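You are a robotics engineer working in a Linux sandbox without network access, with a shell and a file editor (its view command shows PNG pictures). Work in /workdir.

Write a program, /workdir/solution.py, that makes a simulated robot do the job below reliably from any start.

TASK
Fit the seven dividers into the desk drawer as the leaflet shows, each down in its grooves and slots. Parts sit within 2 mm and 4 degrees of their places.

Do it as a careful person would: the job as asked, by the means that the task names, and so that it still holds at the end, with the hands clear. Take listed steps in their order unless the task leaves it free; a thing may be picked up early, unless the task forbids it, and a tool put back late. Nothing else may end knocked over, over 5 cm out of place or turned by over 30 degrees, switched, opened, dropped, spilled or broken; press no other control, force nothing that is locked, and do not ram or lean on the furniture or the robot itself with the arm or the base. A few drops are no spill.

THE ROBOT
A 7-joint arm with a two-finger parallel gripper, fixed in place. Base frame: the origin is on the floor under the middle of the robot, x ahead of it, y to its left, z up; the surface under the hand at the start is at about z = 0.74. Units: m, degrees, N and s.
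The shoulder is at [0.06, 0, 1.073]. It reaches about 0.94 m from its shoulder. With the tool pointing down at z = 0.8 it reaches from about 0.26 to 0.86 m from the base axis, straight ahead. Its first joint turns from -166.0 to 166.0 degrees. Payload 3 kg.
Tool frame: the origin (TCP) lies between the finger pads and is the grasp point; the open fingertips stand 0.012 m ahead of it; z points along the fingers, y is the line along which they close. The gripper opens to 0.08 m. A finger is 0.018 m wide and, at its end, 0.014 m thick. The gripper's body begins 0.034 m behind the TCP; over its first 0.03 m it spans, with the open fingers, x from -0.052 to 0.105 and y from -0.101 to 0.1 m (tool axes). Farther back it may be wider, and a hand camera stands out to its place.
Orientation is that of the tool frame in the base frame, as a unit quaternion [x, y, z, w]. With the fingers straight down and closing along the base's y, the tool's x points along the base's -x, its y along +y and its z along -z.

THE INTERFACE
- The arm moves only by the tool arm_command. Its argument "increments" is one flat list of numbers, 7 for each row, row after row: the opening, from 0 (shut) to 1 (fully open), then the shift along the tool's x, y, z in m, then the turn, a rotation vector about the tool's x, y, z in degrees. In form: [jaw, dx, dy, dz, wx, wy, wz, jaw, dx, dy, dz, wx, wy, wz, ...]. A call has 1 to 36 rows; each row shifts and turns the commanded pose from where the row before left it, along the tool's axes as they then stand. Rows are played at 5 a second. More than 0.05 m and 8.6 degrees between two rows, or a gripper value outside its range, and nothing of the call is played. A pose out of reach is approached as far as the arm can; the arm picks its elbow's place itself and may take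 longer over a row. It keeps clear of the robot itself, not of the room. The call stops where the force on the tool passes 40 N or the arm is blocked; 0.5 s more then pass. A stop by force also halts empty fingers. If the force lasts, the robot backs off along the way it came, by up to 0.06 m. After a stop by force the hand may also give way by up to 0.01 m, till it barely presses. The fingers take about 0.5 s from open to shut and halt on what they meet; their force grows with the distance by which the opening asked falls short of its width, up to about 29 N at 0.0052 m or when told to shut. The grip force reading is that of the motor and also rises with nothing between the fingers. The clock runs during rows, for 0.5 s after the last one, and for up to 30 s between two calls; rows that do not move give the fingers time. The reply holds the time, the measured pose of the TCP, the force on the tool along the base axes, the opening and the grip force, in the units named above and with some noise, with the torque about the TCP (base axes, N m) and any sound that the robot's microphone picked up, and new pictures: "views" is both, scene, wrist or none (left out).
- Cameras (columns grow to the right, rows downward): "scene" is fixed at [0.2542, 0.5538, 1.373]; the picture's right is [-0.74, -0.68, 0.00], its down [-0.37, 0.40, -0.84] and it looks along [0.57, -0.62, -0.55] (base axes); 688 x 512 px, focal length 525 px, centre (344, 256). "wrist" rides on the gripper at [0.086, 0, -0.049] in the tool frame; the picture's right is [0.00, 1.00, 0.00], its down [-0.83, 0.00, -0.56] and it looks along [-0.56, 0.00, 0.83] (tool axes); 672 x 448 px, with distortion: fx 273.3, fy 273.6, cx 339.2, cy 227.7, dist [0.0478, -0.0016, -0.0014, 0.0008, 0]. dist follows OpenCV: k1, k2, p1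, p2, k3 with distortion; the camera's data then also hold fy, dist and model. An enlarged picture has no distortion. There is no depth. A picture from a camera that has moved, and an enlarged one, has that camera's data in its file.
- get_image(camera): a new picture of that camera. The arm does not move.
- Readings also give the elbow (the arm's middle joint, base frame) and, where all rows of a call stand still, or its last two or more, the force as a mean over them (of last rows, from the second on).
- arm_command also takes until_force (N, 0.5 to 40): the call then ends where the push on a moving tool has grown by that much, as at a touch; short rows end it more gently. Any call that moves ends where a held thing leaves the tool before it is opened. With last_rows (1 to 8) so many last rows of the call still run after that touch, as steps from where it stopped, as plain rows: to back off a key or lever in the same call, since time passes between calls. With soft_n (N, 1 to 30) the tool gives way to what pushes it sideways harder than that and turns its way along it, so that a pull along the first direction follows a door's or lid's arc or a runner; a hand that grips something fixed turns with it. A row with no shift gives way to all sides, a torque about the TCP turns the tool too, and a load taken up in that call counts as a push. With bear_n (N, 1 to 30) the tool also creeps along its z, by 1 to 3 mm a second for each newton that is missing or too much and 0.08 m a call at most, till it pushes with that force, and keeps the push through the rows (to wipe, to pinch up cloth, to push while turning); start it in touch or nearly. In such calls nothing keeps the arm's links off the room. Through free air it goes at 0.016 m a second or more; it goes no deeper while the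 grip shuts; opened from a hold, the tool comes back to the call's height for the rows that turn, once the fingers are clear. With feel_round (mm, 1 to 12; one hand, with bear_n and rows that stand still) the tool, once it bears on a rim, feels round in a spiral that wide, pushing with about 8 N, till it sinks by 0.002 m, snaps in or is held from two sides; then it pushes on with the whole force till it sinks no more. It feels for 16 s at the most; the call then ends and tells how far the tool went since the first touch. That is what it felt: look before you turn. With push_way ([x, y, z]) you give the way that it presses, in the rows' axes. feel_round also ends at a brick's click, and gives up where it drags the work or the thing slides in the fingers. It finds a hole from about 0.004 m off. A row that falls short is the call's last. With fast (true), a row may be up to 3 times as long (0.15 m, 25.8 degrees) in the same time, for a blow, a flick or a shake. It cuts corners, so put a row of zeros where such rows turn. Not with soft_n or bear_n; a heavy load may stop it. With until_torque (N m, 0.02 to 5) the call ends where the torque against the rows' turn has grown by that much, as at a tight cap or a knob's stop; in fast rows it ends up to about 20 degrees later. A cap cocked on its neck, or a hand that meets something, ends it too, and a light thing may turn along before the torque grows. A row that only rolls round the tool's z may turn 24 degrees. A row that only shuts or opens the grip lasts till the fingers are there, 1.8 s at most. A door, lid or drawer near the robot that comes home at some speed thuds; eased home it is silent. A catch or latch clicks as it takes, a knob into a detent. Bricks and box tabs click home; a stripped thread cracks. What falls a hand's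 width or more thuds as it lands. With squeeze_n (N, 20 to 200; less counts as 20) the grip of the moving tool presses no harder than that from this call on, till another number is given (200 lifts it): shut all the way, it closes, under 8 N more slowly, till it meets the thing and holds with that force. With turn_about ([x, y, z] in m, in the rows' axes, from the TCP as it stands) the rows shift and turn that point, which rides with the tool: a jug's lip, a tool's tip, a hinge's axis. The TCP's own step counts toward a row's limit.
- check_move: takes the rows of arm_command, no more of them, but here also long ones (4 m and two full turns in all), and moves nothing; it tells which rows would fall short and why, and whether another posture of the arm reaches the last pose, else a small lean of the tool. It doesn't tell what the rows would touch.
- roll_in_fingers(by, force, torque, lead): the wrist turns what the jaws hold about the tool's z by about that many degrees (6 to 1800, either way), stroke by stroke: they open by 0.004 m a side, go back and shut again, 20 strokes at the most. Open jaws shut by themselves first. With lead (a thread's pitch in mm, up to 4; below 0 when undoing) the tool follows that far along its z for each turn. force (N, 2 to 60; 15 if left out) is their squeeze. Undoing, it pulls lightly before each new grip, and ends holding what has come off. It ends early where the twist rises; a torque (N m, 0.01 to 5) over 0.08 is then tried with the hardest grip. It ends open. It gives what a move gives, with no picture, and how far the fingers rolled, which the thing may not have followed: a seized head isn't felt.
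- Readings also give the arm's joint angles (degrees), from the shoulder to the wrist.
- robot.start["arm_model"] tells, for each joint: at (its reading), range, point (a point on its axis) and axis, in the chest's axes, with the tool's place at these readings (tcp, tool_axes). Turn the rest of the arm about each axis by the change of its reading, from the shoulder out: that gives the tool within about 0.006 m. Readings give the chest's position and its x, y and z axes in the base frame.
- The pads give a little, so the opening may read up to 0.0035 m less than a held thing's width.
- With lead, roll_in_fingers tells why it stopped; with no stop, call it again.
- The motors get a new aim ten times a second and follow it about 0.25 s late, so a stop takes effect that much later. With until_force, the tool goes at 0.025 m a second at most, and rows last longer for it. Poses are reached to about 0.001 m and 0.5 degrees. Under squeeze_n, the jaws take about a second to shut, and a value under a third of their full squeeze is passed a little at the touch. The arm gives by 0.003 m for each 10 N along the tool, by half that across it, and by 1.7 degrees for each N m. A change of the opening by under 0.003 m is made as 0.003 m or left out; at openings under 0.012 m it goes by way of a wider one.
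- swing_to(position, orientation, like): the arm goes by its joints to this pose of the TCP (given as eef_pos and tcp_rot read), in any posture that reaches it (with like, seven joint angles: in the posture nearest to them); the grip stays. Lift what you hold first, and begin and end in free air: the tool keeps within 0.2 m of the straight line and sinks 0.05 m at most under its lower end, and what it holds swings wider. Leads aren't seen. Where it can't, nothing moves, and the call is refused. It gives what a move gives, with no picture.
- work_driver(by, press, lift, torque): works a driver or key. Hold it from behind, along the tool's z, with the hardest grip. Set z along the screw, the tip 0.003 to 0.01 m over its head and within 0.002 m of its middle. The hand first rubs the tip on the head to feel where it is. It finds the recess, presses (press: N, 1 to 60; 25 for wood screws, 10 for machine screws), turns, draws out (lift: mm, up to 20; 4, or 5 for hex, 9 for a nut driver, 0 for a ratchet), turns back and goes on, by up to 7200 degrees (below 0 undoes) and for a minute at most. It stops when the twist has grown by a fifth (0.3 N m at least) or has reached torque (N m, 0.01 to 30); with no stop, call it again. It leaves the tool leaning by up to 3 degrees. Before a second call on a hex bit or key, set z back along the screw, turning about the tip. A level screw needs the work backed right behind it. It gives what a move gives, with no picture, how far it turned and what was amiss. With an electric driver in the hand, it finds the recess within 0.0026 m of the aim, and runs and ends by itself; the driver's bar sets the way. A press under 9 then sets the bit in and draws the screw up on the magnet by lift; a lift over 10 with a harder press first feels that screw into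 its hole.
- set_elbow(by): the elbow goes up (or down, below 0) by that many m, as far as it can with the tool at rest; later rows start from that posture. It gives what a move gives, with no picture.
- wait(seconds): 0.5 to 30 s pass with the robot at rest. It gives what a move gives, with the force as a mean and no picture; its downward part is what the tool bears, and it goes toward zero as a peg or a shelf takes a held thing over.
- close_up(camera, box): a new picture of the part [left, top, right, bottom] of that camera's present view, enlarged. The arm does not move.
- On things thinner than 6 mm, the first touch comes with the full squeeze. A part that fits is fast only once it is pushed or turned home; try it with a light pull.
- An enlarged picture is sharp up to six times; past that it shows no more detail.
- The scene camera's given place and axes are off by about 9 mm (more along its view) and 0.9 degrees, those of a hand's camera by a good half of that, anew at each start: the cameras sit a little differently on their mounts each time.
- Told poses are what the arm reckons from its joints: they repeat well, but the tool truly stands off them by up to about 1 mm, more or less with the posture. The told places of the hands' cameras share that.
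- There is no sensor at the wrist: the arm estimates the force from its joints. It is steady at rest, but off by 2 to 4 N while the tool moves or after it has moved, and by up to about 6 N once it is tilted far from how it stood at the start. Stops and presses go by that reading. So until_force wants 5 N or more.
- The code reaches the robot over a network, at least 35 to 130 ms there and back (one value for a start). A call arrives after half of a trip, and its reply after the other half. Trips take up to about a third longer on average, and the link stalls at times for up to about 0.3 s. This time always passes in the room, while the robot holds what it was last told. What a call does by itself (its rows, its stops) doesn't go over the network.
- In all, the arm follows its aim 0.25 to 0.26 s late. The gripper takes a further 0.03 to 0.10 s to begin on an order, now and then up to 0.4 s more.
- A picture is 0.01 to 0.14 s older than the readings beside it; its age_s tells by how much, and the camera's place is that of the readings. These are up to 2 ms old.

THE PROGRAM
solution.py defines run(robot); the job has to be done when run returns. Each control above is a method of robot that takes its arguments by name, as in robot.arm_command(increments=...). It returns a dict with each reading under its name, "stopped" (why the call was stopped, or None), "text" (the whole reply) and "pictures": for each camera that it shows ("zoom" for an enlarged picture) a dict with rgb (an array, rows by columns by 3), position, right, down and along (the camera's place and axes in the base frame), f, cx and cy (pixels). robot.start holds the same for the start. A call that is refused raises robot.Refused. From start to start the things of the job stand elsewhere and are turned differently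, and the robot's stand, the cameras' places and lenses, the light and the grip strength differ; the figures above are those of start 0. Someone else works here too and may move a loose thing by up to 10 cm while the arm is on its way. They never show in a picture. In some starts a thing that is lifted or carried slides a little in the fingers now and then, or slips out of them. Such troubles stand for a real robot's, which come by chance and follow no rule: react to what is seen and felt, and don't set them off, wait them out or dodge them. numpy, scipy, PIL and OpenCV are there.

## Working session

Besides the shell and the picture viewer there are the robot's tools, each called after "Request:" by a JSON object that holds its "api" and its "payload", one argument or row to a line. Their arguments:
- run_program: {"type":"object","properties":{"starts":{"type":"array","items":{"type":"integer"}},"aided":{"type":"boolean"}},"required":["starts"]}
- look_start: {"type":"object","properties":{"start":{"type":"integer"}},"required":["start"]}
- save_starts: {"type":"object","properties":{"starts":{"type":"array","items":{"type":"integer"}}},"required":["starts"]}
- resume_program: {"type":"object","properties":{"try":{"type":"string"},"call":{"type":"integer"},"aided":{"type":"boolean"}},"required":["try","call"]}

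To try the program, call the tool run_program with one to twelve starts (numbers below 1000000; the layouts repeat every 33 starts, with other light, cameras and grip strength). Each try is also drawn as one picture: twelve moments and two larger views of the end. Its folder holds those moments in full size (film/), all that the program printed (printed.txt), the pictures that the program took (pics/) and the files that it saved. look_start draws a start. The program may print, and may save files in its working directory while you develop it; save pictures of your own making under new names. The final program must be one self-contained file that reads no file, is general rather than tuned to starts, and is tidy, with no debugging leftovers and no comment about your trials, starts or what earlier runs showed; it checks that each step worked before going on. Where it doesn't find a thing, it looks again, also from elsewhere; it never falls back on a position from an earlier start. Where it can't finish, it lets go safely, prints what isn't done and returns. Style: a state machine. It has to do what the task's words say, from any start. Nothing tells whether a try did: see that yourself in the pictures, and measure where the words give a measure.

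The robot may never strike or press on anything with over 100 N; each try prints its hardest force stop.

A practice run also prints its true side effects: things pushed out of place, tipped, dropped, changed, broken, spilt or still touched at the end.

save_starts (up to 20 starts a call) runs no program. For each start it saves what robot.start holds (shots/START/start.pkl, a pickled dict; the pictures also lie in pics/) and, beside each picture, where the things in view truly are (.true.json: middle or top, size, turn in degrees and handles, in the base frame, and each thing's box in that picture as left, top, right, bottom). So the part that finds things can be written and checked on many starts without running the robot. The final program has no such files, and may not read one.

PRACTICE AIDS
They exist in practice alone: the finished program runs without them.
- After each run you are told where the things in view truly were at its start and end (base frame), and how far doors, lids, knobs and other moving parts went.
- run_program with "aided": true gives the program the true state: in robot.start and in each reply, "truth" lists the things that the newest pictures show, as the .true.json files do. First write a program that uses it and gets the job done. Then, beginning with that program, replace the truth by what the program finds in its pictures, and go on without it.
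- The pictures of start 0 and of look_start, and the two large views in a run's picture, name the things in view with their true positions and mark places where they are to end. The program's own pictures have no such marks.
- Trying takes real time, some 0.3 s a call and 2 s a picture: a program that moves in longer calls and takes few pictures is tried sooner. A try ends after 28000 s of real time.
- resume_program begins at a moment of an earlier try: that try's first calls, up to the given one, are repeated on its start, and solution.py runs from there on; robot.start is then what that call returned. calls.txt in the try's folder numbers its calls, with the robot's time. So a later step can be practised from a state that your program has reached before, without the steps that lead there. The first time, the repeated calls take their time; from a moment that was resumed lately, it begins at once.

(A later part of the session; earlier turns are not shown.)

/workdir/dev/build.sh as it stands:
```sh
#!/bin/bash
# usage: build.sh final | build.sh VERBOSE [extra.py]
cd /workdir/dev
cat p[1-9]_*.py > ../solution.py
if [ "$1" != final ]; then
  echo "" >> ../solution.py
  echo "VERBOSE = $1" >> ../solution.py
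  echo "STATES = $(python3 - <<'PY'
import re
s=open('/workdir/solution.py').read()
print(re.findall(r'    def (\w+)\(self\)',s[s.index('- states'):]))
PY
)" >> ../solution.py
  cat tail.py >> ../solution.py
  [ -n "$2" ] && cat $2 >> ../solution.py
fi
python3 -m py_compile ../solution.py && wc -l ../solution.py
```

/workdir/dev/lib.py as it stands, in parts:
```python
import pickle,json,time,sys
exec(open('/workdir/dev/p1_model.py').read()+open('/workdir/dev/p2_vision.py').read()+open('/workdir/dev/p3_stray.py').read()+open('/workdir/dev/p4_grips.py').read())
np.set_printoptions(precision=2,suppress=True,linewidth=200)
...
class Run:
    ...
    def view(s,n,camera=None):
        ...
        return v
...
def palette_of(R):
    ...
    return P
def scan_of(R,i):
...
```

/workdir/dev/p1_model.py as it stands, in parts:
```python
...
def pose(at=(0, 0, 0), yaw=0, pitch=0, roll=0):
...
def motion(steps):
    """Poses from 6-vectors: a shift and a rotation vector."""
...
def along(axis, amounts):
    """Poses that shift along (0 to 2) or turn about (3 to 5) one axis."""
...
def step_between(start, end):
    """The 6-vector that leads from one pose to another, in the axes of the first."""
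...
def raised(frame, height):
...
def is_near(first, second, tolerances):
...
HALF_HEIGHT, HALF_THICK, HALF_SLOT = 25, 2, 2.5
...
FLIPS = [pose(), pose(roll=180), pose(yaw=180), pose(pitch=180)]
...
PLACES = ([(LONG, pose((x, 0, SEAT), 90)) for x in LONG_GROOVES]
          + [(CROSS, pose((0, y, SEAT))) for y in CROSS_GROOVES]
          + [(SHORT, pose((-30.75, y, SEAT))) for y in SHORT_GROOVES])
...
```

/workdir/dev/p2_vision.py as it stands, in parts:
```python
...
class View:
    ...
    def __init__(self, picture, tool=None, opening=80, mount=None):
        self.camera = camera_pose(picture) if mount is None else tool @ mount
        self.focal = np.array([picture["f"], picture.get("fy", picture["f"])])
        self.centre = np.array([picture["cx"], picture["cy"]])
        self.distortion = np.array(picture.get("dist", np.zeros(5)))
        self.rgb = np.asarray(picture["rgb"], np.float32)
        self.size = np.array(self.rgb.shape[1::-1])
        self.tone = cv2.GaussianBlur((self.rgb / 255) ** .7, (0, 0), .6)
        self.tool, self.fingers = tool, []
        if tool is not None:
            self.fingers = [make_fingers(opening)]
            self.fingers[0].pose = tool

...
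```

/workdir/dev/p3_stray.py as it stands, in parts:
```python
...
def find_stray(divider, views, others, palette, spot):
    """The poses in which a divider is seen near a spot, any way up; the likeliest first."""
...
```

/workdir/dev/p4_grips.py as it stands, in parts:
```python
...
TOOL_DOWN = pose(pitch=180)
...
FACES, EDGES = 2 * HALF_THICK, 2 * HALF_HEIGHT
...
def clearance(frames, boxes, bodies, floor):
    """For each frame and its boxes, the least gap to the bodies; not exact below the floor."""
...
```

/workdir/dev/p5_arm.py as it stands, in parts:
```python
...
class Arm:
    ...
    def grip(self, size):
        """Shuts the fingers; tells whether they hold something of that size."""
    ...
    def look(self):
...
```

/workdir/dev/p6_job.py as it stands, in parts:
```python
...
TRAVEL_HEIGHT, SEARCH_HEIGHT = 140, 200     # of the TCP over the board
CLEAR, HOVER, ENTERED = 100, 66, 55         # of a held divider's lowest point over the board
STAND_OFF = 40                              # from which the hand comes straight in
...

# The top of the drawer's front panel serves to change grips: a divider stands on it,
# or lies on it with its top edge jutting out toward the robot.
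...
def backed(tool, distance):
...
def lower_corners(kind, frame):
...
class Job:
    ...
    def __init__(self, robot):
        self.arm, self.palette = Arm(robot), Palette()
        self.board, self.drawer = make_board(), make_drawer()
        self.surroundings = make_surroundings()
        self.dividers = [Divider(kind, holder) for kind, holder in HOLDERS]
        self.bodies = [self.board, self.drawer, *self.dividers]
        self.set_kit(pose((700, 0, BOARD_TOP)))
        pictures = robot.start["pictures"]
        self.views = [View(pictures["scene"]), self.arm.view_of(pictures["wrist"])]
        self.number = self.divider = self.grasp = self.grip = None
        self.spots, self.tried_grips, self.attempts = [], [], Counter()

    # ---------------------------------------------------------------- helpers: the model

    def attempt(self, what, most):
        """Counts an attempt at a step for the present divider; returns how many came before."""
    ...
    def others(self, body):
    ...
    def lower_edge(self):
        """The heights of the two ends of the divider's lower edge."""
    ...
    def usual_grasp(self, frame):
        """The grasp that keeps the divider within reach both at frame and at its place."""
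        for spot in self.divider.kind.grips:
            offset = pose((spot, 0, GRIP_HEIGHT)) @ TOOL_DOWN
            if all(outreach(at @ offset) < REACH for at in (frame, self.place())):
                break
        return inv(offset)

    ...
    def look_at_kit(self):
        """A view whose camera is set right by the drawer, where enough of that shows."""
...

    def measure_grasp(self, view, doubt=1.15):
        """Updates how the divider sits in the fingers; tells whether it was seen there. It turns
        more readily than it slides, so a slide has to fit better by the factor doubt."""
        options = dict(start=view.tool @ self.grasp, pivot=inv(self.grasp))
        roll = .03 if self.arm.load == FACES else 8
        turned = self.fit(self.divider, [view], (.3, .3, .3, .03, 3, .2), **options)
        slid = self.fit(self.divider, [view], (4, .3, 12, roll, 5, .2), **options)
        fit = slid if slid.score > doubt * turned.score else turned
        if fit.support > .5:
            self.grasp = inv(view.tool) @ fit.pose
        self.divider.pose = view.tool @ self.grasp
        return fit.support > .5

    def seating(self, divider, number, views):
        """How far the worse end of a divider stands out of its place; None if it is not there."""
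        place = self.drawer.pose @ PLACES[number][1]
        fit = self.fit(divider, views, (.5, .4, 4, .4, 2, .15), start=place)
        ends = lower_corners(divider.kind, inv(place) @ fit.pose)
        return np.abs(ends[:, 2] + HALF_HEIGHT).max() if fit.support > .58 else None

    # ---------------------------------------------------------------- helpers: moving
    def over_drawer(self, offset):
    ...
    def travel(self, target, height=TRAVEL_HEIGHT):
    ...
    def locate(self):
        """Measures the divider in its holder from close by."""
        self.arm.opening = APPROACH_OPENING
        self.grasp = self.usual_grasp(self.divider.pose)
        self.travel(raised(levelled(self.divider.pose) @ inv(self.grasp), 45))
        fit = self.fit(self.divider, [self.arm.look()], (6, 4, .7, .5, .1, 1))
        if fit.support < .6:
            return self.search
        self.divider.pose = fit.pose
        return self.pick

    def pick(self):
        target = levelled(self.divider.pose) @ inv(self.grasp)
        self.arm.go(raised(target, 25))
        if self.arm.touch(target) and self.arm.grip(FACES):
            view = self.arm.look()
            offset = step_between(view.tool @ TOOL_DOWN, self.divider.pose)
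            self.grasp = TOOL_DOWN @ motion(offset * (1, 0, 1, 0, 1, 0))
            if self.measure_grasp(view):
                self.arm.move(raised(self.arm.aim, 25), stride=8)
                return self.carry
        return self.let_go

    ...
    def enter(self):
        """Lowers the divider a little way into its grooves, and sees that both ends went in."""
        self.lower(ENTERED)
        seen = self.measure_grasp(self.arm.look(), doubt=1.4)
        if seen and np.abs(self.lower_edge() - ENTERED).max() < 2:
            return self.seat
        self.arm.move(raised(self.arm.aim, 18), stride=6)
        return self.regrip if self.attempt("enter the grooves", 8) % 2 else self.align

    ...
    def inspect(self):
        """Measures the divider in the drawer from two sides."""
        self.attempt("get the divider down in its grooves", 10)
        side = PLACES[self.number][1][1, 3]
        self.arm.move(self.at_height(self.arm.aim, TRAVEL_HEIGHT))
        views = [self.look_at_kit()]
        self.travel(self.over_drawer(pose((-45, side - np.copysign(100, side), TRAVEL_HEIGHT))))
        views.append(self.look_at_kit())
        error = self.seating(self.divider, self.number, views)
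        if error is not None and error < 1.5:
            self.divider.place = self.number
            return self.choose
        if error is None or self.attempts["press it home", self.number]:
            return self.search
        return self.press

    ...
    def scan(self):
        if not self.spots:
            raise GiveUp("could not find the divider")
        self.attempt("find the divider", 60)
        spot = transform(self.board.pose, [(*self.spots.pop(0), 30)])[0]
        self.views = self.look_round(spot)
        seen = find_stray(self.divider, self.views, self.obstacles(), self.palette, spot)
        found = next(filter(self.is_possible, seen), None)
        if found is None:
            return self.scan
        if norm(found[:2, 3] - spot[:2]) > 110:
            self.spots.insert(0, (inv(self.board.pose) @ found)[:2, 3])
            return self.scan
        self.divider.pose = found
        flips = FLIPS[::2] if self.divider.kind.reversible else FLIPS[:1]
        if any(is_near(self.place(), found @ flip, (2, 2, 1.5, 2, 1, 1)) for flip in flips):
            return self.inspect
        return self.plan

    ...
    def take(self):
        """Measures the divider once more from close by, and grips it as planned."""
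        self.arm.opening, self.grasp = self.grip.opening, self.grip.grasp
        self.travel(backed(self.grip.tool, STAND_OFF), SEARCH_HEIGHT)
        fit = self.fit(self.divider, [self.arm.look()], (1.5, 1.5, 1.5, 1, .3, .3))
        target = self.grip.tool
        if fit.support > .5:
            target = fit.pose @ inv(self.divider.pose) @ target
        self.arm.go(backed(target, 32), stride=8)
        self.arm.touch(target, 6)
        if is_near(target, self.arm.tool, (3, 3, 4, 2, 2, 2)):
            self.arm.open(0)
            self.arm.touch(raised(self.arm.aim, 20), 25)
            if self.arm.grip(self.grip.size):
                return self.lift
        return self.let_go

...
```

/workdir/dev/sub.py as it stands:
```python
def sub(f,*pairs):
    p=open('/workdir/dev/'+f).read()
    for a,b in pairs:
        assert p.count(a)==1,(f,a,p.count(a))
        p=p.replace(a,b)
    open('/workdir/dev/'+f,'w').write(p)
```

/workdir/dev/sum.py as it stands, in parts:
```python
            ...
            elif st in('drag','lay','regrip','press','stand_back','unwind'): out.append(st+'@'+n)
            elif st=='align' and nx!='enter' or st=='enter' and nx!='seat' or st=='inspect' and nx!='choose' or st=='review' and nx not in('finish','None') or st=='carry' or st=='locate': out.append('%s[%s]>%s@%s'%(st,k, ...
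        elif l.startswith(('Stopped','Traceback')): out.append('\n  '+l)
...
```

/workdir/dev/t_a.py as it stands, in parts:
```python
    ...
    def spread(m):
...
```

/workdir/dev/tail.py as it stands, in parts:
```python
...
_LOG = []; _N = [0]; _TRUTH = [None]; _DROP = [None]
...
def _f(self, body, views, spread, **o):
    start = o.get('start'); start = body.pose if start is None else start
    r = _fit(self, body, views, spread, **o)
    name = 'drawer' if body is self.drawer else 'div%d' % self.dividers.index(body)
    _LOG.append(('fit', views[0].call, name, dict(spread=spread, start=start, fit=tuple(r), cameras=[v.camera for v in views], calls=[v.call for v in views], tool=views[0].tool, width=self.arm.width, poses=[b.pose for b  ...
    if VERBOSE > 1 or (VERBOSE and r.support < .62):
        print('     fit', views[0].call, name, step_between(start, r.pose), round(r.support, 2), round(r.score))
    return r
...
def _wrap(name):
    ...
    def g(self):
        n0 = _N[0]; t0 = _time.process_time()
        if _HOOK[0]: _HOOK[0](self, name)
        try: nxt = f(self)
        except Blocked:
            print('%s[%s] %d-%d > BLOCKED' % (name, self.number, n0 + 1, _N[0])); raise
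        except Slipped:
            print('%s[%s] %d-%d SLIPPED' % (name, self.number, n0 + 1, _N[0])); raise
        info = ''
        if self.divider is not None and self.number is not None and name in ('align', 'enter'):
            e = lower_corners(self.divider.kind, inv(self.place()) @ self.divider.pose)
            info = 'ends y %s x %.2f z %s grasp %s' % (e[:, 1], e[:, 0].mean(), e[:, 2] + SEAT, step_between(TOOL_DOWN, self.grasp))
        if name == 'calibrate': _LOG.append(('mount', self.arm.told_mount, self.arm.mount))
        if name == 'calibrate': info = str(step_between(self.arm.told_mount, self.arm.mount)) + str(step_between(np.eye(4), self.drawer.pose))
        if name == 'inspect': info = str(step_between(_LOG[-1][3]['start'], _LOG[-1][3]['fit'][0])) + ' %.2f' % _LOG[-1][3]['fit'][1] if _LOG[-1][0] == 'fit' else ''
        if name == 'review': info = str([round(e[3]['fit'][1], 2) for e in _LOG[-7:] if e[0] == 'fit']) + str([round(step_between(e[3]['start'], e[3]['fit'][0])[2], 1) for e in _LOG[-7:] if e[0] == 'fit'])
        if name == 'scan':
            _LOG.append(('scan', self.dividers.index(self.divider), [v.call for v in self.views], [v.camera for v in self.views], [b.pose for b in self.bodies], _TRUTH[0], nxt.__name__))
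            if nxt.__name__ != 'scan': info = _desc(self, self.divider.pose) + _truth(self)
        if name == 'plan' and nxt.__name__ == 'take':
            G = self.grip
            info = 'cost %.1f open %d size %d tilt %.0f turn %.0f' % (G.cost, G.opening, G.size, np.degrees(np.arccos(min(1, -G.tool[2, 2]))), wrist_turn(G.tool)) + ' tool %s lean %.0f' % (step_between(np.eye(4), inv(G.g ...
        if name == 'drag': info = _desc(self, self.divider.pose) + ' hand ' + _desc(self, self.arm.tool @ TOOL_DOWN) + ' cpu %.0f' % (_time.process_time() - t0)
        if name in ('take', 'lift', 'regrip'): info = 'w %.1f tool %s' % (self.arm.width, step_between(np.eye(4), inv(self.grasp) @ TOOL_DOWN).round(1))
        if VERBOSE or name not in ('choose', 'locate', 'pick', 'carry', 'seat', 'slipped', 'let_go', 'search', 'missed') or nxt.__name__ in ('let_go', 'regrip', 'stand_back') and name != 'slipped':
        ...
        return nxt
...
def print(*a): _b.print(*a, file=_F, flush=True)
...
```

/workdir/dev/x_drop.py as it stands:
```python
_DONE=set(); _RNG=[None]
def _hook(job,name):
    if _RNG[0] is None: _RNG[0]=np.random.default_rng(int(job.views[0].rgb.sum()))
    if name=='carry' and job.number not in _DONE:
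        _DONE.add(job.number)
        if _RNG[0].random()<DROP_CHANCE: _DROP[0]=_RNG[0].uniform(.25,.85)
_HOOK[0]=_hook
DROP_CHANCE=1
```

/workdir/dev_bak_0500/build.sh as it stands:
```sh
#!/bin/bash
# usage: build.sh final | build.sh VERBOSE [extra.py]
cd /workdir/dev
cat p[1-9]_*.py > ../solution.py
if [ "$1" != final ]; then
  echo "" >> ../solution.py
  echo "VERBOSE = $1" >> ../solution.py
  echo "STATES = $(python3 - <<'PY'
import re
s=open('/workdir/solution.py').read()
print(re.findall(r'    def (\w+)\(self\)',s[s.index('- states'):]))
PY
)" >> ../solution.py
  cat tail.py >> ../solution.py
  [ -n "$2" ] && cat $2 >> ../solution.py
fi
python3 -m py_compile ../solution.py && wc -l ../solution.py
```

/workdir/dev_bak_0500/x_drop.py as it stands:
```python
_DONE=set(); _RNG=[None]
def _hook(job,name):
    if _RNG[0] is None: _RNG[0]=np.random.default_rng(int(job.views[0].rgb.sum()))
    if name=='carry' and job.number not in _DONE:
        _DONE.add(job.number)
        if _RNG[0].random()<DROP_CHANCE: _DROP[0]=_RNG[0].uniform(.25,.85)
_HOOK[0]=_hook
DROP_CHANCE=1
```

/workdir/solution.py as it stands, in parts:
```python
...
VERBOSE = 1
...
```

```bash
cd /workdir/dev; cp -r /workdir/dev /workdir/dev_bak_0800 2>/dev/null; cat t_find.py | head -30; cat > e.py <<'E'
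from sub import sub
sub('p2_vision.py',
("""        self.tone = cv2.GaussianBlur((self.rgb / 255) ** .7, (0, 0), .6)
""","""        # Hue counts double: it has less grain than brightness, and shadows hardly change it.
        tone = (self.rgb / 255) ** .7
        self.tone = cv2.GaussianBlur(2 * tone - tone.mean(2, keepdims=True), (0, 0), .6)
"""))
sub('p6_job.py',
("""# The top of the drawer's front panel serves""","""# How uncertain a divider's pose in the fingers is: on picking it up, later, and once lined up.
FRESH, CARRIED, STEADY = [(play, across, play, .03, 3, .7 * play)
                          for play, across in ((.3, 1), (.3, .3), (.06, .06))]

# The top of the drawer's front panel serves"""),
("""        self.spots, self.tried_grips, self.attempts = [], [], Counter()
""","""        self.spots, self.tried_grips, self.attempts = [], [], Counter()
        self.centring = pose()      # from the middle between the fingers to the told TCP
"""),
("""GRIP_HEIGHT)) @ TOOL_DOWN
            if all""","""GRIP_HEIGHT)) @ TOOL_DOWN @ self.centring
            if all"""),
("""    def measure_grasp(self, view, doubt=1.15):""","""    def measure_grasp(self, view, spread=CARRIED, doubt=1.15):"""),
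("""        roll = .03 if self.arm.load == FACES else 8
        turned = self.fit(self.divider, [view], (.3, .3, .3, .03, 3, .2), **options)
        slid = self.fit(self.divider, [view], (4, .3, 12, roll, 5, .2), **options)
""","""        slide = (4, 0, 12, 0 if self.arm.load == FACES else 8, 5, 0)
        turned = self.fit(self.divider, [view], spread, **options)
        slid = self.fit(self.divider, [view], np.maximum(spread, slide), **options)
"""),
("""        \"\"\"How far the worse end of a divider stands out of its place; None if it is not there.\"\"\"
        place = self.drawer.pose @ PLACES[number][1]
        fit = self.fit(divider, views, (.5, .4, 4, .4, 2, .15), start=place)
        ends = lower_corners(divider.kind, inv(place) @ fit.pose)
        return np.abs(ends[:, 2] + HALF_HEIGHT).max() if fit.support > .58 else None
""","""        \"\"\"How far the worse end of a divider stands out of its place; None if it is not seen
        there, or better seen caught on the slots or the tops of others.\"\"\"
        place = self.drawer.pose @ PLACES[number][1]
        fit, *caught = [self.fit(divider, views, (.5, .4, 4, .4, 2, .15), start=raised(place, z))
                        for z in (0, HALF_HEIGHT, 2 * HALF_HEIGHT)]
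        if fit.support < max(.42, *[other.support for other in caught]):
            return None
        ends = lower_corners(divider.kind, inv(place) @ fit.pose)
        return np.abs(ends[:, 2] + HALF_HEIGHT).max()
"""),
("if fit.support < .6:\n            return self.search","if fit.support < .48:\n            return self.search"),
("""            offset = step_between(view.tool @ TOOL_DOWN, self.divider.pose)
            self.grasp = TOOL_DOWN @ motion(offset * (1, 0, 1, 0, 1, 0))
            if self.measure_grasp(view):
""","""            offset = step_between(view.tool @ self.grasp, self.divider.pose)
            self.grasp = self.grasp @ motion(offset * (1, 0, 1, 0, 1, 0))
            if self.measure_grasp(view, FRESH):
                self.centring = along(1, inv(self.grasp)[1, 3])
"""),
("""self.arm.look(), doubt=1.4)
        if seen and np.abs(self.lower_edge() - ENTERED).max() < 2:""","""self.arm.look(), STEADY, doubt=1.4)
        if seen and np.abs(self.lower_edge() - ENTERED).max() < 2.5:"""),
("""        \"\"\"Measures the divider in the drawer from two sides.\"\"\"
        self.attempt("get the divider down in its grooves", 10)
        side""","""        \"\"\"Looks at the divider in the drawer from two sides.\"\"\"
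        side"""),
("""        views = [self.look_at_kit()]
        self.travel(self.over_drawer(pose((-45, side - np.copysign(100, side), TRAVEL_HEIGHT))))
        views.append(self.look_at_kit())
        error = self.seating(self.divider, self.number, views)
""","""        self.views = [self.look_at_kit()]
        self.travel(self.over_drawer(pose((-45, side - np.copysign(100, side), TRAVEL_HEIGHT))))
        self.views.append(self.look_at_kit())
        return self.judge

    def judge(self):
        \"\"\"Goes on if the latest views show the divider down in its place.\"\"\"
        self.attempt("get the divider down in its grooves", 10)
        error = self.seating(self.divider, self.number, self.views)
"""),
("""(2, 2, 1.5, 2, 1, 1)) for flip in flips):
            return self.inspect""","""(2, 2, 1.5, 2, 1, 1)) for flip in flips):
            return self.judge"""),
("""        self.arm.opening, self.grasp = self.grip.opening, self.grip.grasp
        self.travel(backed(self.grip.tool, STAND_OFF), SEARCH_HEIGHT)
        fit = self.fit(self.divider, [self.arm.look()], (1.5, 1.5, 1.5, 1, .3, .3))
        target = self.grip.tool
""","""        target, self.grasp = self.grip.tool @ self.centring, inv(self.centring) @ self.grip.grasp
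        self.arm.opening = self.grip.opening
        self.travel(backed(target, STAND_OFF), SEARCH_HEIGHT)
        fit = self.fit(self.divider, [self.arm.look()], (1.5, 1.5, 1.5, 1, .3, .3))
"""))
sub('tail.py',
("if name == 'inspect': info = str(step_between(_LOG[-1][3]['start'], _LOG[-1][3]['fit'][0])) + ' %.2f' % _LOG[-1][3]['fit'][1] if _LOG[-1][0] == 'fit' else ''",
 "if name == 'judge': info = str(step_between(_LOG[-3][3]['start'], _LOG[-3][3]['fit'][0])) + str([round(float(e[3]['fit'][1]), 2) for e in _LOG[-3:]])"),
("for e in _LOG[-7:] if e[0] == 'fit']) + str([round(step_between(e[3]['start'], e[3]['fit'][0])[2], 1) for e in _LOG[-7:]","for e in _LOG[-21::3] if e[0] == 'fit']) + str([round(step_between(e[3]['start'], e[3]['fit'][0])[2], 1) for e in _LOG[-21::3]"),
("if VERBOSE > 1 or (VERBOSE and r.support < .62):","if VERBOSE > 1 or (VERBOSE and r.support < .62 and spread[0] not in (.5, 4)):"))
sub('sum.py',("st=='inspect' and nx!='choose'","st=='judge' and nx!='choose'"),(" or st=='carry' or st=='locate'"," or st=='carry' and nx!='align' or st=='locate' and nx!='pick'"))
E
python3 e.py; ./build.sh 1; awk 'length>100' p?_*.py | grep -v old | head
```

```text
exec(open('/workdir/dev/lib.py').read())
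ims=[]
def test(R,tag,D,views,others,P,truth,spot):
    t=time.time(); p=(find_stray(D,views,others,P,spot) or [None])[0]; t1=time.time()
    if p is None: print(tag,'none'); return None
    D.pose=p
    tr=min((x for x in truth if x['name'].startswith(D.kind.name)),key=lambda x:norm(np.array(x['centre'])*1000-p[:3,3]))
    f=fit_edges(D,views,others,(1,1,1,1,1,1),tries=0)
    print(tag,'t %.1f'%(t1-t),'err',(p[:3,3]-np.array(tr['centre'])*1000).round(1),'tilt',tr['tilt'],round(np.degrees(np.arccos(p[2,2]))),'sup %.2f'%f.support,desc(R,p))
    E=P.evidence(views[2],D.kind,views[2].render(others)[1]); im=cv2.resize(((E+1)*127).astype(np.uint8),(336,224),interpolation=cv2.INTER_AREA); im=np.dstack([im]*3)
    cv2.putText(im,tag,(5,15),0,.55,(255,0,0),2); ims.append(im)
    return p
for d in sorted(glob.glob('runs/01[56]_*')):
    R=Run(d.split('/')[-1]); F=[e for e in R.log if e[0]=='fallen']; S=[e for e in R.log if e[0]=='scan']
    if not F and not S: continue
    P=palette_of(R); found={}
    for e in F:
        for b,p in zip(R.bodies,e[5]): b.pose=p
        for k,p in found.items(): R.divs[k].pose=p
        Su=make_surroundings(); Su.pose=R.board.pose; D=R.divs[e[1]]
        spot=e[2][:3,3].copy(); spot[2]=785
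        p=test(R,d[5:]+' k%d'%e[1],D,[R.view(n,c) for n,c in zip(e[3],e[4])],[b for b in R.bodies if b is not D]+[Su],P,e[6],spot)
        if p is not None: found[e[1]]=p
    for i,e in enumerate(S[:1] if '016_start11' in d else S):
        D,views,others=scan_of(R,i); c=views[0].camera@pose(roll=10)
        test(R,d[5:]+' s%d'%i,D,views,others,P,e[5],c[:3,3]+250*c[:3,2])
ims+=[ims[0]*0]*(-len(ims)%6)
cv2.imwrite('pics/sheet.png',np.vstack([np.hstack(ims[i:i+6]) for i in range(0,len(ims),6)])[...,::-1])
1587 ../solution.py
```

```bash
cd /workdir/dev; cat > t_find2.py <<'E'
from t_bench import *
def job(name):
    R=Run(name); P=palette_of(R); out=[]
    S=[e for e in R.log if e[0]=='scan']
    for i,e in enumerate(S):
        if e[6]=='scan' or not e[5]: continue
        D,views,others=scan_of(R,i); c=views[0].camera@pose(roll=10); spot=c[:3,3]+250*c[:3,2]; old=D.pose
        tr=min((x for x in e[5] if x['name'].startswith(D.kind.name)),key=lambda x:norm(np.array(x['centre'])*1000-old[:3,3]))
        for v in views: v.tone=tone(v.rgb,2,0)
        found=[p for p in find_stray(D,views,others,P,spot) if clearance(p[None],D.boxes[None],others[1:],-6)[0]>-6]
        def err(p): return norm(p[:3,3]-np.array(tr['centre'])*1000),abs(np.degrees(np.arccos(np.clip(p[2,2],-1,1)))-tr['tilt'])
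        out.append((name,i,D.kind.name,*err(old),*(err(found[0]) if found else (99,99)),bool(found) and any(is_near(old@f,found[0],(3,3,3,5,3,3)) for f in (FLIPS[::2] if D.kind.reversible else FLIPS[:1]))))
    return out
if __name__=='__main__':
    from multiprocessing import Pool
    names=[d.split('/')[-1] for p in ('026','024','023') for d in sorted(glob.glob('/workdir/runs/%s*'%p))]
    O=sum(Pool(2).map(job,names,1),[]); A=np.array([o[3:7] for o in O])
    print(len(A),np.median(A,0),np.percentile(A,90,axis=0))
    for o in O:
        if not o[7] or max(o[3],o[5])>3: print(o[:3],np.array(o[3:7]))
E
time timeout 570 python3 t_find2.py
```

```text
191 [1.5  0.34 1.5  0.36] [2.16 1.08 2.18 1.26]
('024_start29', 7, 'long') [2.09 2.7  2.18 3.46]
('024_start31', 8, 'short') [3.24 0.44 3.23 0.42]
('024_start31', 12, 'short') [3.12 0.09 3.13 0.09]
('023_start25', 13, 'short') [3.03 0.66 3.04 0.64]
('023_start26', 10, 'cross') [1.89 4.48 1.7  1.65]
('023_start26', 13, 'cross') [  1.36 179.92   1.31   0.19]
('023_start26', 30, 'short') [ 1.81  0.03 99.   99.  ]
real	9m13.222s
user	16m24.530s
sys	0m59.267s
```

Request:
{"api": "run_program", "payload": {
  "starts": [202,205,206,208,300,301,302,303,304,305,306,307]
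}}

```text
start 202: the program ran to its end; ended at 290 s after 180 calls; force stops 0; side effects: none; picture: runs/032_start202/film.png
truly, at the start (base frame, m): long divider middle [0.715, 0.165, 0.78], turned 0.0 degrees; long divider middle [0.715, 0.21, 0.78], turned 0.0 degrees; cross divider middle [0.715, 0.255, 0.78], turned 0.0 degrees; cross divider middle [0.715, 0.3, 0.78], turned 0.0 degrees; short divider middle [0.715, -0.295, 0.78], turned 0.0 degrees; short divider middle [0.715, -0.345, 0.78], turned 0.0 degrees; short divider middle [0.715, -0.395, 0.78], turned 0.0 degrees
truly, at the end (base frame, m): long divider middle [0.76, -0.06, 0.786], turned 90.0 degrees; long divider middle [0.69, -0.06, 0.786], turned 90.0 degrees; cross divider middle [0.725, -0.01, 0.786], turned 0.0 degrees; cross divider middle [0.725, -0.11, 0.786], turned 0.0 degrees; short divider middle [0.694, 0.04, 0.786], turned 0.0 degrees; short divider middle [0.694, -0.06, 0.786], turned 0.0 degrees; short divider middle [0.694, -0.16, 0.786], turned 0.0 degrees; grooved desk drawer middle [0.708, -0.06, 0.792], turned -90.0 degrees; divider kit board middle [0.715, -0.06, 0.756], turned -90.0 degrees; divider leaflet middle [1.035, -0.063, 0.873], turned -85.0 degrees
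truly, parts that move: island right top drawer slides from 0 (shut) to 351 (open) mm: 0 at the start, 0 to 0 on the way, 0 at the end
All seven dividers are in place.

start 205: the program ran to its end; ended at 633 s after 352 calls; force stops 0; side effects: none; picture: runs/032_start205/film.png
truly, at the start (base frame, m): long divider middle [0.665, 0.265, 0.78], turned 0.0 degrees; long divider middle [0.665, 0.31, 0.78], turned 0.0 degrees; cross divider middle [0.665, 0.355, 0.78], turned 0.0 degrees; cross divider middle [0.665, 0.4, 0.78], turned 0.0 degrees; short divider middle [0.665, -0.195, 0.78], turned 0.0 degrees; short divider middle [0.665, -0.245, 0.78], turned 0.0 degrees; short divider middle [0.665, -0.295, 0.78], turned 0.0 degrees; seat cover middle [0.662, -0.519, 0.798], its own corners [[0.532, -0.636, 0.799], [0.78, -0.641, 0.799], [0.787, -0.409, 0.799], [0.539, -0.404, 0.799]], 100% lying open; stool seat board middle [0.66, -0.52, 0.789], turned 0.0 degrees; grooved desk drawer middle [0.658, 0.04, 0.792], turned -90.0 degrees
truly, at the end (base frame, m): long divider middle [0.709, 0.039, 0.786], turned 90.0 degrees; long divider middle [0.639, 0.04, 0.786], turned 90.0 degrees; cross divider middle [0.674, 0.09, 0.786], turned 0.0 degrees; cross divider middle [0.674, -0.011, 0.786], turned 180.0 degrees; short divider middle [0.644, 0.14, 0.786], turned 0.0 degrees; short divider middle [0.644, 0.04, 0.786], turned 0.0 degrees; short divider middle [0.643, -0.06, 0.786], turned 0.0 degrees; grooved desk drawer middle [0.657, 0.04, 0.792], turned -90.0 degrees; divider kit board middle [0.665, 0.04, 0.756], turned -90.0 degrees; divider leaflet middle [0.958, 0.054, 0.873], turned -89.0 degrees
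truly, parts that move: first panel cam turns from 0 (shut) to 170 (open) degrees: -0 at the start, -0 to -0 on the way, -0 at the end
All seven dividers are in place.

start 206: the program ran to its end; ended at 476 s after 275 calls; force stops 0; side effects: none; picture: runs/032_start206/film.png
truly, at the start (base frame, m): long divider middle [0.389, 0.693, 0.78], turned 45.0 degrees; long divider middle [0.357, 0.725, 0.78], turned 45.0 degrees; cross divider middle [0.325, 0.757, 0.78], turned 45.0 degrees; cross divider middle [0.294, 0.788, 0.78], turned 45.0 degrees; short divider middle [0.714, 0.368, 0.78], turned 45.0 degrees; short divider middle [0.75, 0.332, 0.78], turned 45.0 degrees; short divider middle [0.785, 0.297, 0.78], turned 45.0 degrees; grooved desk drawer middle [0.543, 0.528, 0.792], turned -45.0 degrees; divider kit board middle [0.548, 0.534, 0.756], turned -45.0 degrees
truly, at the end (base frame, m): long divider middle [0.581, 0.566, 0.786], turned -45.0 degrees; long divider middle [0.531, 0.517, 0.786], turned 135.0 degrees; cross divider middle [0.52, 0.577, 0.786], turned 45.0 degrees; cross divider middle [0.591, 0.506, 0.786], turned 45.0 degrees; short divider middle [0.463, 0.59, 0.786], turned 45.0 degrees; short divider middle [0.535, 0.519, 0.786], turned 45.0 degrees; short divider middle [0.605, 0.449, 0.786], turned 45.0 degrees; grooved desk drawer middle [0.543, 0.529, 0.792], turned -45.0 degrees; divider kit board middle [0.548, 0.534, 0.756], turned -45.0 degrees; divider leaflet middle [0.818, 0.718, 0.873], turned -56.0 degrees
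truly, parts that move: first panel cam turns from 0 (shut) to 170 (open) degrees: -0 at the start, -0 to -0 on the way, -0 at the end
All seven dividers are in place.

start 208: the program ran to its end; ended at 281 s after 180 calls; force stops 0; side effects: none; picture: runs/032_start208/film.png
truly, at the start (base frame, m): long divider middle [0.665, 0.165, 0.78], turned 0.0 degrees; long divider middle [0.665, 0.21, 0.78], turned 0.0 degrees; cross divider middle [0.665, 0.255, 0.78], turned 0.0 degrees; cross divider middle [0.665, 0.3, 0.78], turned 0.0 degrees; short divider middle [0.665, -0.295, 0.78], turned 0.0 degrees; short divider middle [0.665, -0.345, 0.78], turned 0.0 degrees; short divider middle [0.665, -0.395, 0.78], turned 0.0 degrees
truly, at the end (base frame, m): long divider middle [0.71, -0.06, 0.786], turned 90.0 degrees; long divider middle [0.64, -0.06, 0.786], turned 90.0 degrees; cross divider middle [0.675, -0.01, 0.786], turned 0.0 degrees; cross divider middle [0.675, -0.11, 0.786], turned 0.0 degrees; short divider middle [0.644, 0.04, 0.786], turned 0.0 degrees; short divider middle [0.644, -0.06, 0.786], turned 0.0 degrees; short divider middle [0.644, -0.161, 0.786], turned 0.0 degrees; grooved desk drawer middle [0.658, -0.06, 0.792], turned -90.0 degrees; divider kit board middle [0.665, -0.06, 0.756], turned -90.0 degrees; divider leaflet middle [0.992, -0.085, 0.873], turned -89.0 degrees
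truly, parts that move: first panel cam turns from 0 (shut) to 170 (open) degrees: -0 at the start, -0 to -0 on the way, -0 at the end
All seven dividers are in place.

start 300: the program ran to its end; ended at 283 s after 188 calls; force stops 0; side effects: none; picture: runs/032_start300/film.png
truly, at the start (base frame, m): long divider middle [0.665, 0.215, 0.78], turned 0.0 degrees; long divider middle [0.665, 0.26, 0.78], turned 0.0 degrees; cross divider middle [0.665, 0.305, 0.78], turned 0.0 degrees; cross divider middle [0.665, 0.35, 0.78], turned 0.0 degrees; short divider middle [0.665, -0.245, 0.78], turned 0.0 degrees; short divider middle [0.665, -0.295, 0.78], turned 0.0 degrees; short divider middle [0.665, -0.345, 0.78], turned 0.0 degrees; grooved desk drawer middle [0.658, -0.01, 0.792], turned -90.0 degrees
truly, at the end (base frame, m): long divider middle [0.71, -0.01, 0.786], turned 90.0 degrees; long divider middle [0.64, -0.01, 0.786], turned 90.0 degrees; cross divider middle [0.675, 0.041, 0.786], turned 0.0 degrees; cross divider middle [0.675, -0.06, 0.786], turned 0.0 degrees; short divider middle [0.645, 0.09, 0.786], turned 0.0 degrees; short divider middle [0.645, -0.009, 0.786], turned 0.0 degrees; short divider middle [0.645, -0.11, 0.786], turned 0.0 degrees; grooved desk drawer middle [0.658, -0.01, 0.792], turned -90.0 degrees; divider kit board middle [0.665, -0.01, 0.756], turned -90.0 degrees; divider leaflet middle [0.972, -0.045, 0.873], turned -95.0 degrees
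truly, parts that move: first panel cam turns from 0 (shut) to 170 (open) degrees: -0 at the start, -0 to -0 on the way, -0 at the end
All seven dividers are in place.

start 301: the program ran to its end; ended at 283 s after 179 calls; force stops 0; side effects: none; picture: runs/032_start301/film.png
truly, at the start (base frame, m): long divider middle [0.715, 0.165, 0.78], turned 0.0 degrees; long divider middle [0.715, 0.21, 0.78], turned 0.0 degrees; cross divider middle [0.715, 0.255, 0.78], turned 0.0 degrees; cross divider middle [0.715, 0.3, 0.78], turned 0.0 degrees; short divider middle [0.715, -0.295, 0.78], turned 0.0 degrees; short divider middle [0.715, -0.345, 0.78], turned 0.0 degrees; short divider middle [0.715, -0.395, 0.78], turned 0.0 degrees
truly, at the end (base frame, m): long divider middle [0.761, -0.06, 0.786], turned 90.0 degrees; long divider middle [0.691, -0.06, 0.786], turned 90.0 degrees; cross divider middle [0.725, -0.01, 0.786], turned 0.0 degrees; cross divider middle [0.725, -0.11, 0.786], turned 0.0 degrees; short divider middle [0.695, 0.04, 0.786], turned 0.0 degrees; short divider middle [0.695, -0.06, 0.786], turned 0.0 degrees; short divider middle [0.695, -0.16, 0.786], turned 0.0 degrees; grooved desk drawer middle [0.708, -0.06, 0.792], turned -90.0 degrees; divider kit board middle [0.715, -0.06, 0.756], turned -90.0 degrees; divider leaflet middle [1.035, -0.063, 0.873], turned -85.0 degrees
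truly, parts that move: first panel cam turns from 0 (shut) to 170 (open) degrees: -0 at the start, -0 to -0 on the way, -0 at the end
All seven dividers are in place.

start 302: the program ran to its end; ended at 329 s after 205 calls; force stops 0; side effects: none; picture: runs/032_start302/film.png
truly, at the start (base frame, m): long divider middle [0.665, 0.215, 0.78], turned 0.0 degrees; long divider middle [0.665, 0.26, 0.78], turned 0.0 degrees; cross divider middle [0.665, 0.305, 0.78], turned 0.0 degrees; cross divider middle [0.665, 0.35, 0.78], turned 0.0 degrees; short divider middle [0.665, -0.245, 0.78], turned 0.0 degrees; short divider middle [0.665, -0.295, 0.78], turned 0.0 degrees; short divider middle [0.665, -0.345, 0.78], turned 0.0 degrees; grooved desk drawer middle [0.658, -0.01, 0.792], turned -90.0 degrees; divider kit board middle [0.665, -0.01, 0.756], turned -90.0 degrees
truly, at the end (base frame, m): long divider middle [0.71, -0.01, 0.786], turned 90.0 degrees; long divider middle [0.64, -0.01, 0.786], turned 90.0 degrees; cross divider middle [0.675, 0.04, 0.786], turned 0.0 degrees; cross divider middle [0.675, -0.06, 0.786], turned 0.0 degrees; short divider middle [0.644, 0.09, 0.786], turned 0.0 degrees; short divider middle [0.644, -0.01, 0.786], turned 0.0 degrees; short divider middle [0.645, -0.11, 0.786], turned 0.0 degrees; grooved desk drawer middle [0.657, -0.01, 0.792], turned -90.0 degrees; divider kit board middle [0.665, -0.01, 0.756], turned -90.0 degrees; divider leaflet middle [0.968, -0.043, 0.873], turned -84.0 degrees
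All seven dividers are in place.

start 303: the program ran to its end; ended at 280 s after 185 calls; force stops 0; side effects: none; picture: runs/032_start303/film.png
truly, at the start (base frame, m): long divider middle [0.665, 0.215, 0.78], turned 0.0 degrees; long divider middle [0.665, 0.26, 0.78], turned 0.0 degrees; cross divider middle [0.665, 0.305, 0.78], turned 0.0 degrees; cross divider middle [0.665, 0.35, 0.78], turned 0.0 degrees; short divider middle [0.665, -0.245, 0.78], turned 0.0 degrees; short divider middle [0.665, -0.295, 0.78], turned 0.0 degrees; short divider middle [0.665, -0.345, 0.78], turned 0.0 degrees; grooved desk drawer middle [0.658, -0.01, 0.792], turned -90.0 degrees; divider kit board middle [0.665, -0.01, 0.756], turned -90.0 degrees
truly, at the end (base frame, m): long divider middle [0.71, -0.01, 0.786], turned 90.0 degrees; long divider middle [0.64, -0.01, 0.786], turned 90.0 degrees; cross divider middle [0.675, 0.04, 0.786], turned 0.0 degrees; cross divider middle [0.675, -0.06, 0.786], turned 0.0 degrees; short divider middle [0.645, 0.09, 0.786], turned 0.0 degrees; short divider middle [0.645, -0.01, 0.786], turned 0.0 degrees; short divider middle [0.645, -0.11, 0.786], turned 0.0 degrees; grooved desk drawer middle [0.658, -0.01, 0.792], turned -90.0 degrees; divider kit board middle [0.665, -0.01, 0.756], turned -90.0 degrees; divider leaflet middle [0.98, -0.049, 0.873], turned -81.0 degrees
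All seven dividers are in place.

start 304: the program ran to its end; ended at 276 s after 185 calls; force stops 0; side effects: none; picture: runs/032_start304/film.png
truly, at the start (base frame, m): long divider middle [0.665, 0.265, 0.78], turned 0.0 degrees; long divider middle [0.665, 0.31, 0.78], turned 0.0 degrees; cross divider middle [0.665, 0.355, 0.78], turned 0.0 degrees; cross divider middle [0.665, 0.4, 0.78], turned 0.0 degrees; short divider middle [0.665, -0.195, 0.78], turned 0.0 degrees; short divider middle [0.665, -0.245, 0.78], turned 0.0 degrees; short divider middle [0.665, -0.295, 0.78], turned 0.0 degrees; grooved desk drawer middle [0.658, 0.04, 0.792], turned -90.0 degrees; divider kit board middle [0.665, 0.04, 0.756], turned -90.0 degrees
truly, at the end (base frame, m): long divider middle [0.711, 0.04, 0.786], turned 90.0 degrees; long divider middle [0.641, 0.04, 0.786], turned 90.0 degrees; cross divider middle [0.676, 0.09, 0.786], turned 0.0 degrees; cross divider middle [0.675, -0.01, 0.786], turned 0.0 degrees; short divider middle [0.644, 0.14, 0.786], turned 0.0 degrees; short divider middle [0.645, 0.04, 0.786], turned 0.0 degrees; short divider middle [0.645, -0.06, 0.786], turned 0.0 degrees; grooved desk drawer middle [0.658, 0.04, 0.792], turned -90.0 degrees; divider kit board middle [0.665, 0.04, 0.756], turned -90.0 degrees; divider leaflet middle [0.958, 0.054, 0.873], turned -89.0 degrees
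All seven dividers are in place.

start 305: the program ran to its end; ended at 299 s after 190 calls; force stops 0; side effects: none; picture: runs/032_start305/film.png
truly, at the start (base frame, m): long divider middle [0.389, 0.693, 0.78], turned 45.0 degrees; long divider middle [0.357, 0.725, 0.78], turned 45.0 degrees; cross divider middle [0.325, 0.757, 0.78], turned 45.0 degrees; cross divider middle [0.294, 0.788, 0.78], turned 45.0 degrees; short divider middle [0.714, 0.368, 0.78], turned 45.0 degrees; short divider middle [0.75, 0.332, 0.78], turned 45.0 degrees; short divider middle [0.785, 0.297, 0.78], turned 45.0 degrees
truly, at the end (base frame, m): long divider middle [0.58, 0.566, 0.786], turned 135.0 degrees; long divider middle [0.53, 0.516, 0.786], turned 135.0 degrees; cross divider middle [0.519, 0.577, 0.786], turned 45.0 degrees; cross divider middle [0.591, 0.506, 0.786], turned 45.0 degrees; short divider middle [0.463, 0.59, 0.786], turned 45.0 degrees; short divider middle [0.533, 0.519, 0.786], turned 45.0 degrees; short divider middle [0.604, 0.449, 0.786], turned 45.0 degrees; grooved desk drawer middle [0.543, 0.529, 0.792], turned -45.0 degrees; divider kit board middle [0.548, 0.534, 0.756], turned -45.0 degrees; divider leaflet middle [0.818, 0.718, 0.873], turned -56.0 degrees
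All seven dividers are in place.

start 306: the program ran to its end; ended at 463 s after 275 calls; force stops 0; side effects: none; picture: runs/032_start306/film.png
truly, at the start (base frame, m): long divider middle [0.665, 0.215, 0.78], turned 0.0 degrees; long divider middle [0.665, 0.26, 0.78], turned 0.0 degrees; cross divider middle [0.665, 0.305, 0.78], turned 0.0 degrees; cross divider middle [0.665, 0.35, 0.78], turned 0.0 degrees; short divider middle [0.665, -0.245, 0.78], turned 0.0 degrees; short divider middle [0.665, -0.295, 0.78], turned 0.0 degrees; short divider middle [0.665, -0.345, 0.78], turned 0.0 degrees
truly, at the end (base frame, m): long divider middle [0.709, -0.01, 0.786], turned -90.0 degrees; long divider middle [0.639, -0.01, 0.786], turned 90.0 degrees; cross divider middle [0.674, 0.04, 0.786], turned 0.0 degrees; cross divider middle [0.674, -0.06, 0.786], turned 0.0 degrees; short divider middle [0.643, 0.09, 0.786], turned 0.0 degrees; short divider middle [0.644, -0.01, 0.786], turned 0.0 degrees; short divider middle [0.644, -0.11, 0.786], turned 0.0 degrees; grooved desk drawer middle [0.657, -0.01, 0.792], turned -90.0 degrees; divider kit board middle [0.665, -0.01, 0.756], turned -90.0 degrees; divider leaflet middle [0.985, 0.04, 0.873], turned -101.0 degrees
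truly, parts that move: first panel cam turns from 0 (shut) to 170 (open) degrees: -0 at the start, -0 to -0 on the way, -0 at the end
All seven dividers are in place.

start 307: the program ran to its end; ended at 284 s after 190 calls; force stops 0; side effects: none; picture: runs/032_start307/film.png
truly, at the start (base frame, m): long divider middle [0.665, 0.165, 0.78], turned 0.0 degrees; long divider middle [0.665, 0.21, 0.78], turned 0.0 degrees; cross divider middle [0.665, 0.255, 0.78], turned 0.0 degrees; cross divider middle [0.665, 0.3, 0.78], turned 0.0 degrees; short divider middle [0.665, -0.295, 0.78], turned 0.0 degrees; short divider middle [0.665, -0.345, 0.78], turned 0.0 degrees; short divider middle [0.665, -0.395, 0.78], turned 0.0 degrees; grooved desk drawer middle [0.658, -0.06, 0.792], turned -90.0 degrees; divider kit board middle [0.665, -0.06, 0.756], turned -90.0 degrees
truly, at the end (base frame, m): long divider middle [0.71, -0.06, 0.786], turned 90.0 degrees; long divider middle [0.64, -0.06, 0.786], turned 90.0 degrees; cross divider middle [0.675, -0.01, 0.786], turned 0.0 degrees; cross divider middle [0.675, -0.11, 0.786], turned 0.0 degrees; short divider middle [0.644, 0.04, 0.786], turned 0.0 degrees; short divider middle [0.645, -0.06, 0.786], turned 0.0 degrees; short divider middle [0.644, -0.16, 0.786], turned 0.0 degrees; grooved desk drawer middle [0.657, -0.06, 0.792], turned -90.0 degrees; divider kit board middle [0.665, -0.06, 0.756], turned -90.0 degrees; divider leaflet middle [0.992, -0.085, 0.873], turned -89.0 degrees
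All seven dividers are in place.
```

```bash
cd /workdir; python3 dev/sum.py 031; for d in runs/031_*; do echo -n "${d#runs/} "; grep -E "^judge" $d/trace.txt | sed 's/.*\]\[//; s/\]//' | awk -F', ' '{m=($2>$3)?$2:$3; printf "%.2f/%.2f ", $1, m}'; echo " lowfits $(grep -c '^     fit' $d/trace.txt)"; done
```

```text
031_*  lowfits grep: runs/031_*/trace.txt: No such file or directory
grep: runs/031_*/trace.txt: No such file or directory
```

```bash
cd /workdir; cat > dev/sum2.sh <<'E'
cd /workdir; python3 dev/sum.py $1; for d in runs/$1_*; do echo -n "${d#runs/} "; grep -E "^judge" $d/trace.txt | sed 's/.*\]\[//; s/\]//' | awk -F', ' '{m=($2>$3)?$2:$3; printf "%.2f/%.2f ", $1, m}'; echo " lowfits $(grep -c '^     fit' $d/trace.txt)"; done
E
bash dev/sum2.sh 032; cat runs/032_start205/printed.txt | head
```

```text
032_start202 
032_start205 
  #0 pick slip@15 (-9,225,25|180,-0,-0) F0 
  #3 pick slip@110 (-14,360,25|-0,0,-0) F0 regrip@137 
  #6 carry slip@225 (-32,-195,7|3,0,-80) drag@236 (-101,-199,7|3,-0,-81) E6 take-FAIL@251 (-102,-199,7|2,-0,-81) E6 lay@282 (-130,-35,76|90,0,-91) F35 regrip@313
032_start206 
  #0 carry slip@20 (37,83,47|-113,14,-96) E0 lay@42 (-128,36,76|90,-0,-91) F35 
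  #1 carry slip@93 (-10,291,26|-180,-0,72) F35 regrip@115
032_start208 
032_start300 
032_start301 
032_start302 
  #6 carry slip@161 (-13,-335,25|-0,-0,-0) F0
032_start303 
032_start304 
032_start305 
032_start306 
  #0 carry slip@20 (48,62,43|73,-13,94) E6 lay@42 (-129,36,76|90,-0,-91) F35 regrip@72 carry[5]>regrip@211 regrip@213
032_start307 
032_start202 0.81/0.31 0.79/0.38 0.61/0.37 0.76/0.35 0.61/0.37 0.64/0.33 0.72/0.38  lowfits 1
032_start205 0.84/0.39 0.83/0.39 0.76/0.35 0.82/0.39 0.76/0.43 0.86/0.35 0.67/0.35  lowfits 3
032_start206 0.85/0.36 0.88/0.35 0.68/0.35 0.80/0.39 0.72/0.35 0.92/0.37 0.83/0.38  lowfits 4
032_start208 0.85/0.45 0.83/0.46 0.77/0.46 0.67/0.43 0.69/0.42 0.76/0.42 0.68/0.40  lowfits 2
032_start300 0.93/0.40 0.93/0.33 0.72/0.38 0.88/0.37 0.72/0.41 0.70/0.33 0.74/0.36  lowfits 0
032_start301 0.89/0.39 0.91/0.39 0.75/0.40 0.87/0.42 0.74/0.44 0.76/0.38 0.79/0.42  lowfits 0
032_start302 0.88/0.42 0.87/0.37 0.72/0.39 0.76/0.39 0.66/0.45 0.71/0.40 0.70/0.40  lowfits 0
032_start303 0.91/0.40 0.92/0.34 0.77/0.37 0.78/0.38 0.76/0.44 0.74/0.36 0.76/0.38  lowfits 0
032_start304 0.94/0.32 0.93/0.35 0.76/0.37 0.92/0.37 0.75/0.36 0.74/0.32 0.90/0.40  lowfits 0
032_start305 0.92/0.40 0.93/0.34 0.75/0.38 0.82/0.37 0.73/0.40 0.72/0.33 0.83/0.34  lowfits 0
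032_start306 0.85/0.36 0.86/0.37 0.73/0.39 0.78/0.39 0.75/0.37 0.72/0.34 0.72/0.41  lowfits 1
032_start307 0.78/0.38 0.81/0.37 0.68/0.41 0.67/0.39 0.68/0.43 0.65/0.37 0.67/0.39  lowfits 1
All seven dividers are in place.
```

```bash
cd /workdir; dev/build.sh 0 x_drop.py
```

```text
1595 ../solution.py
```

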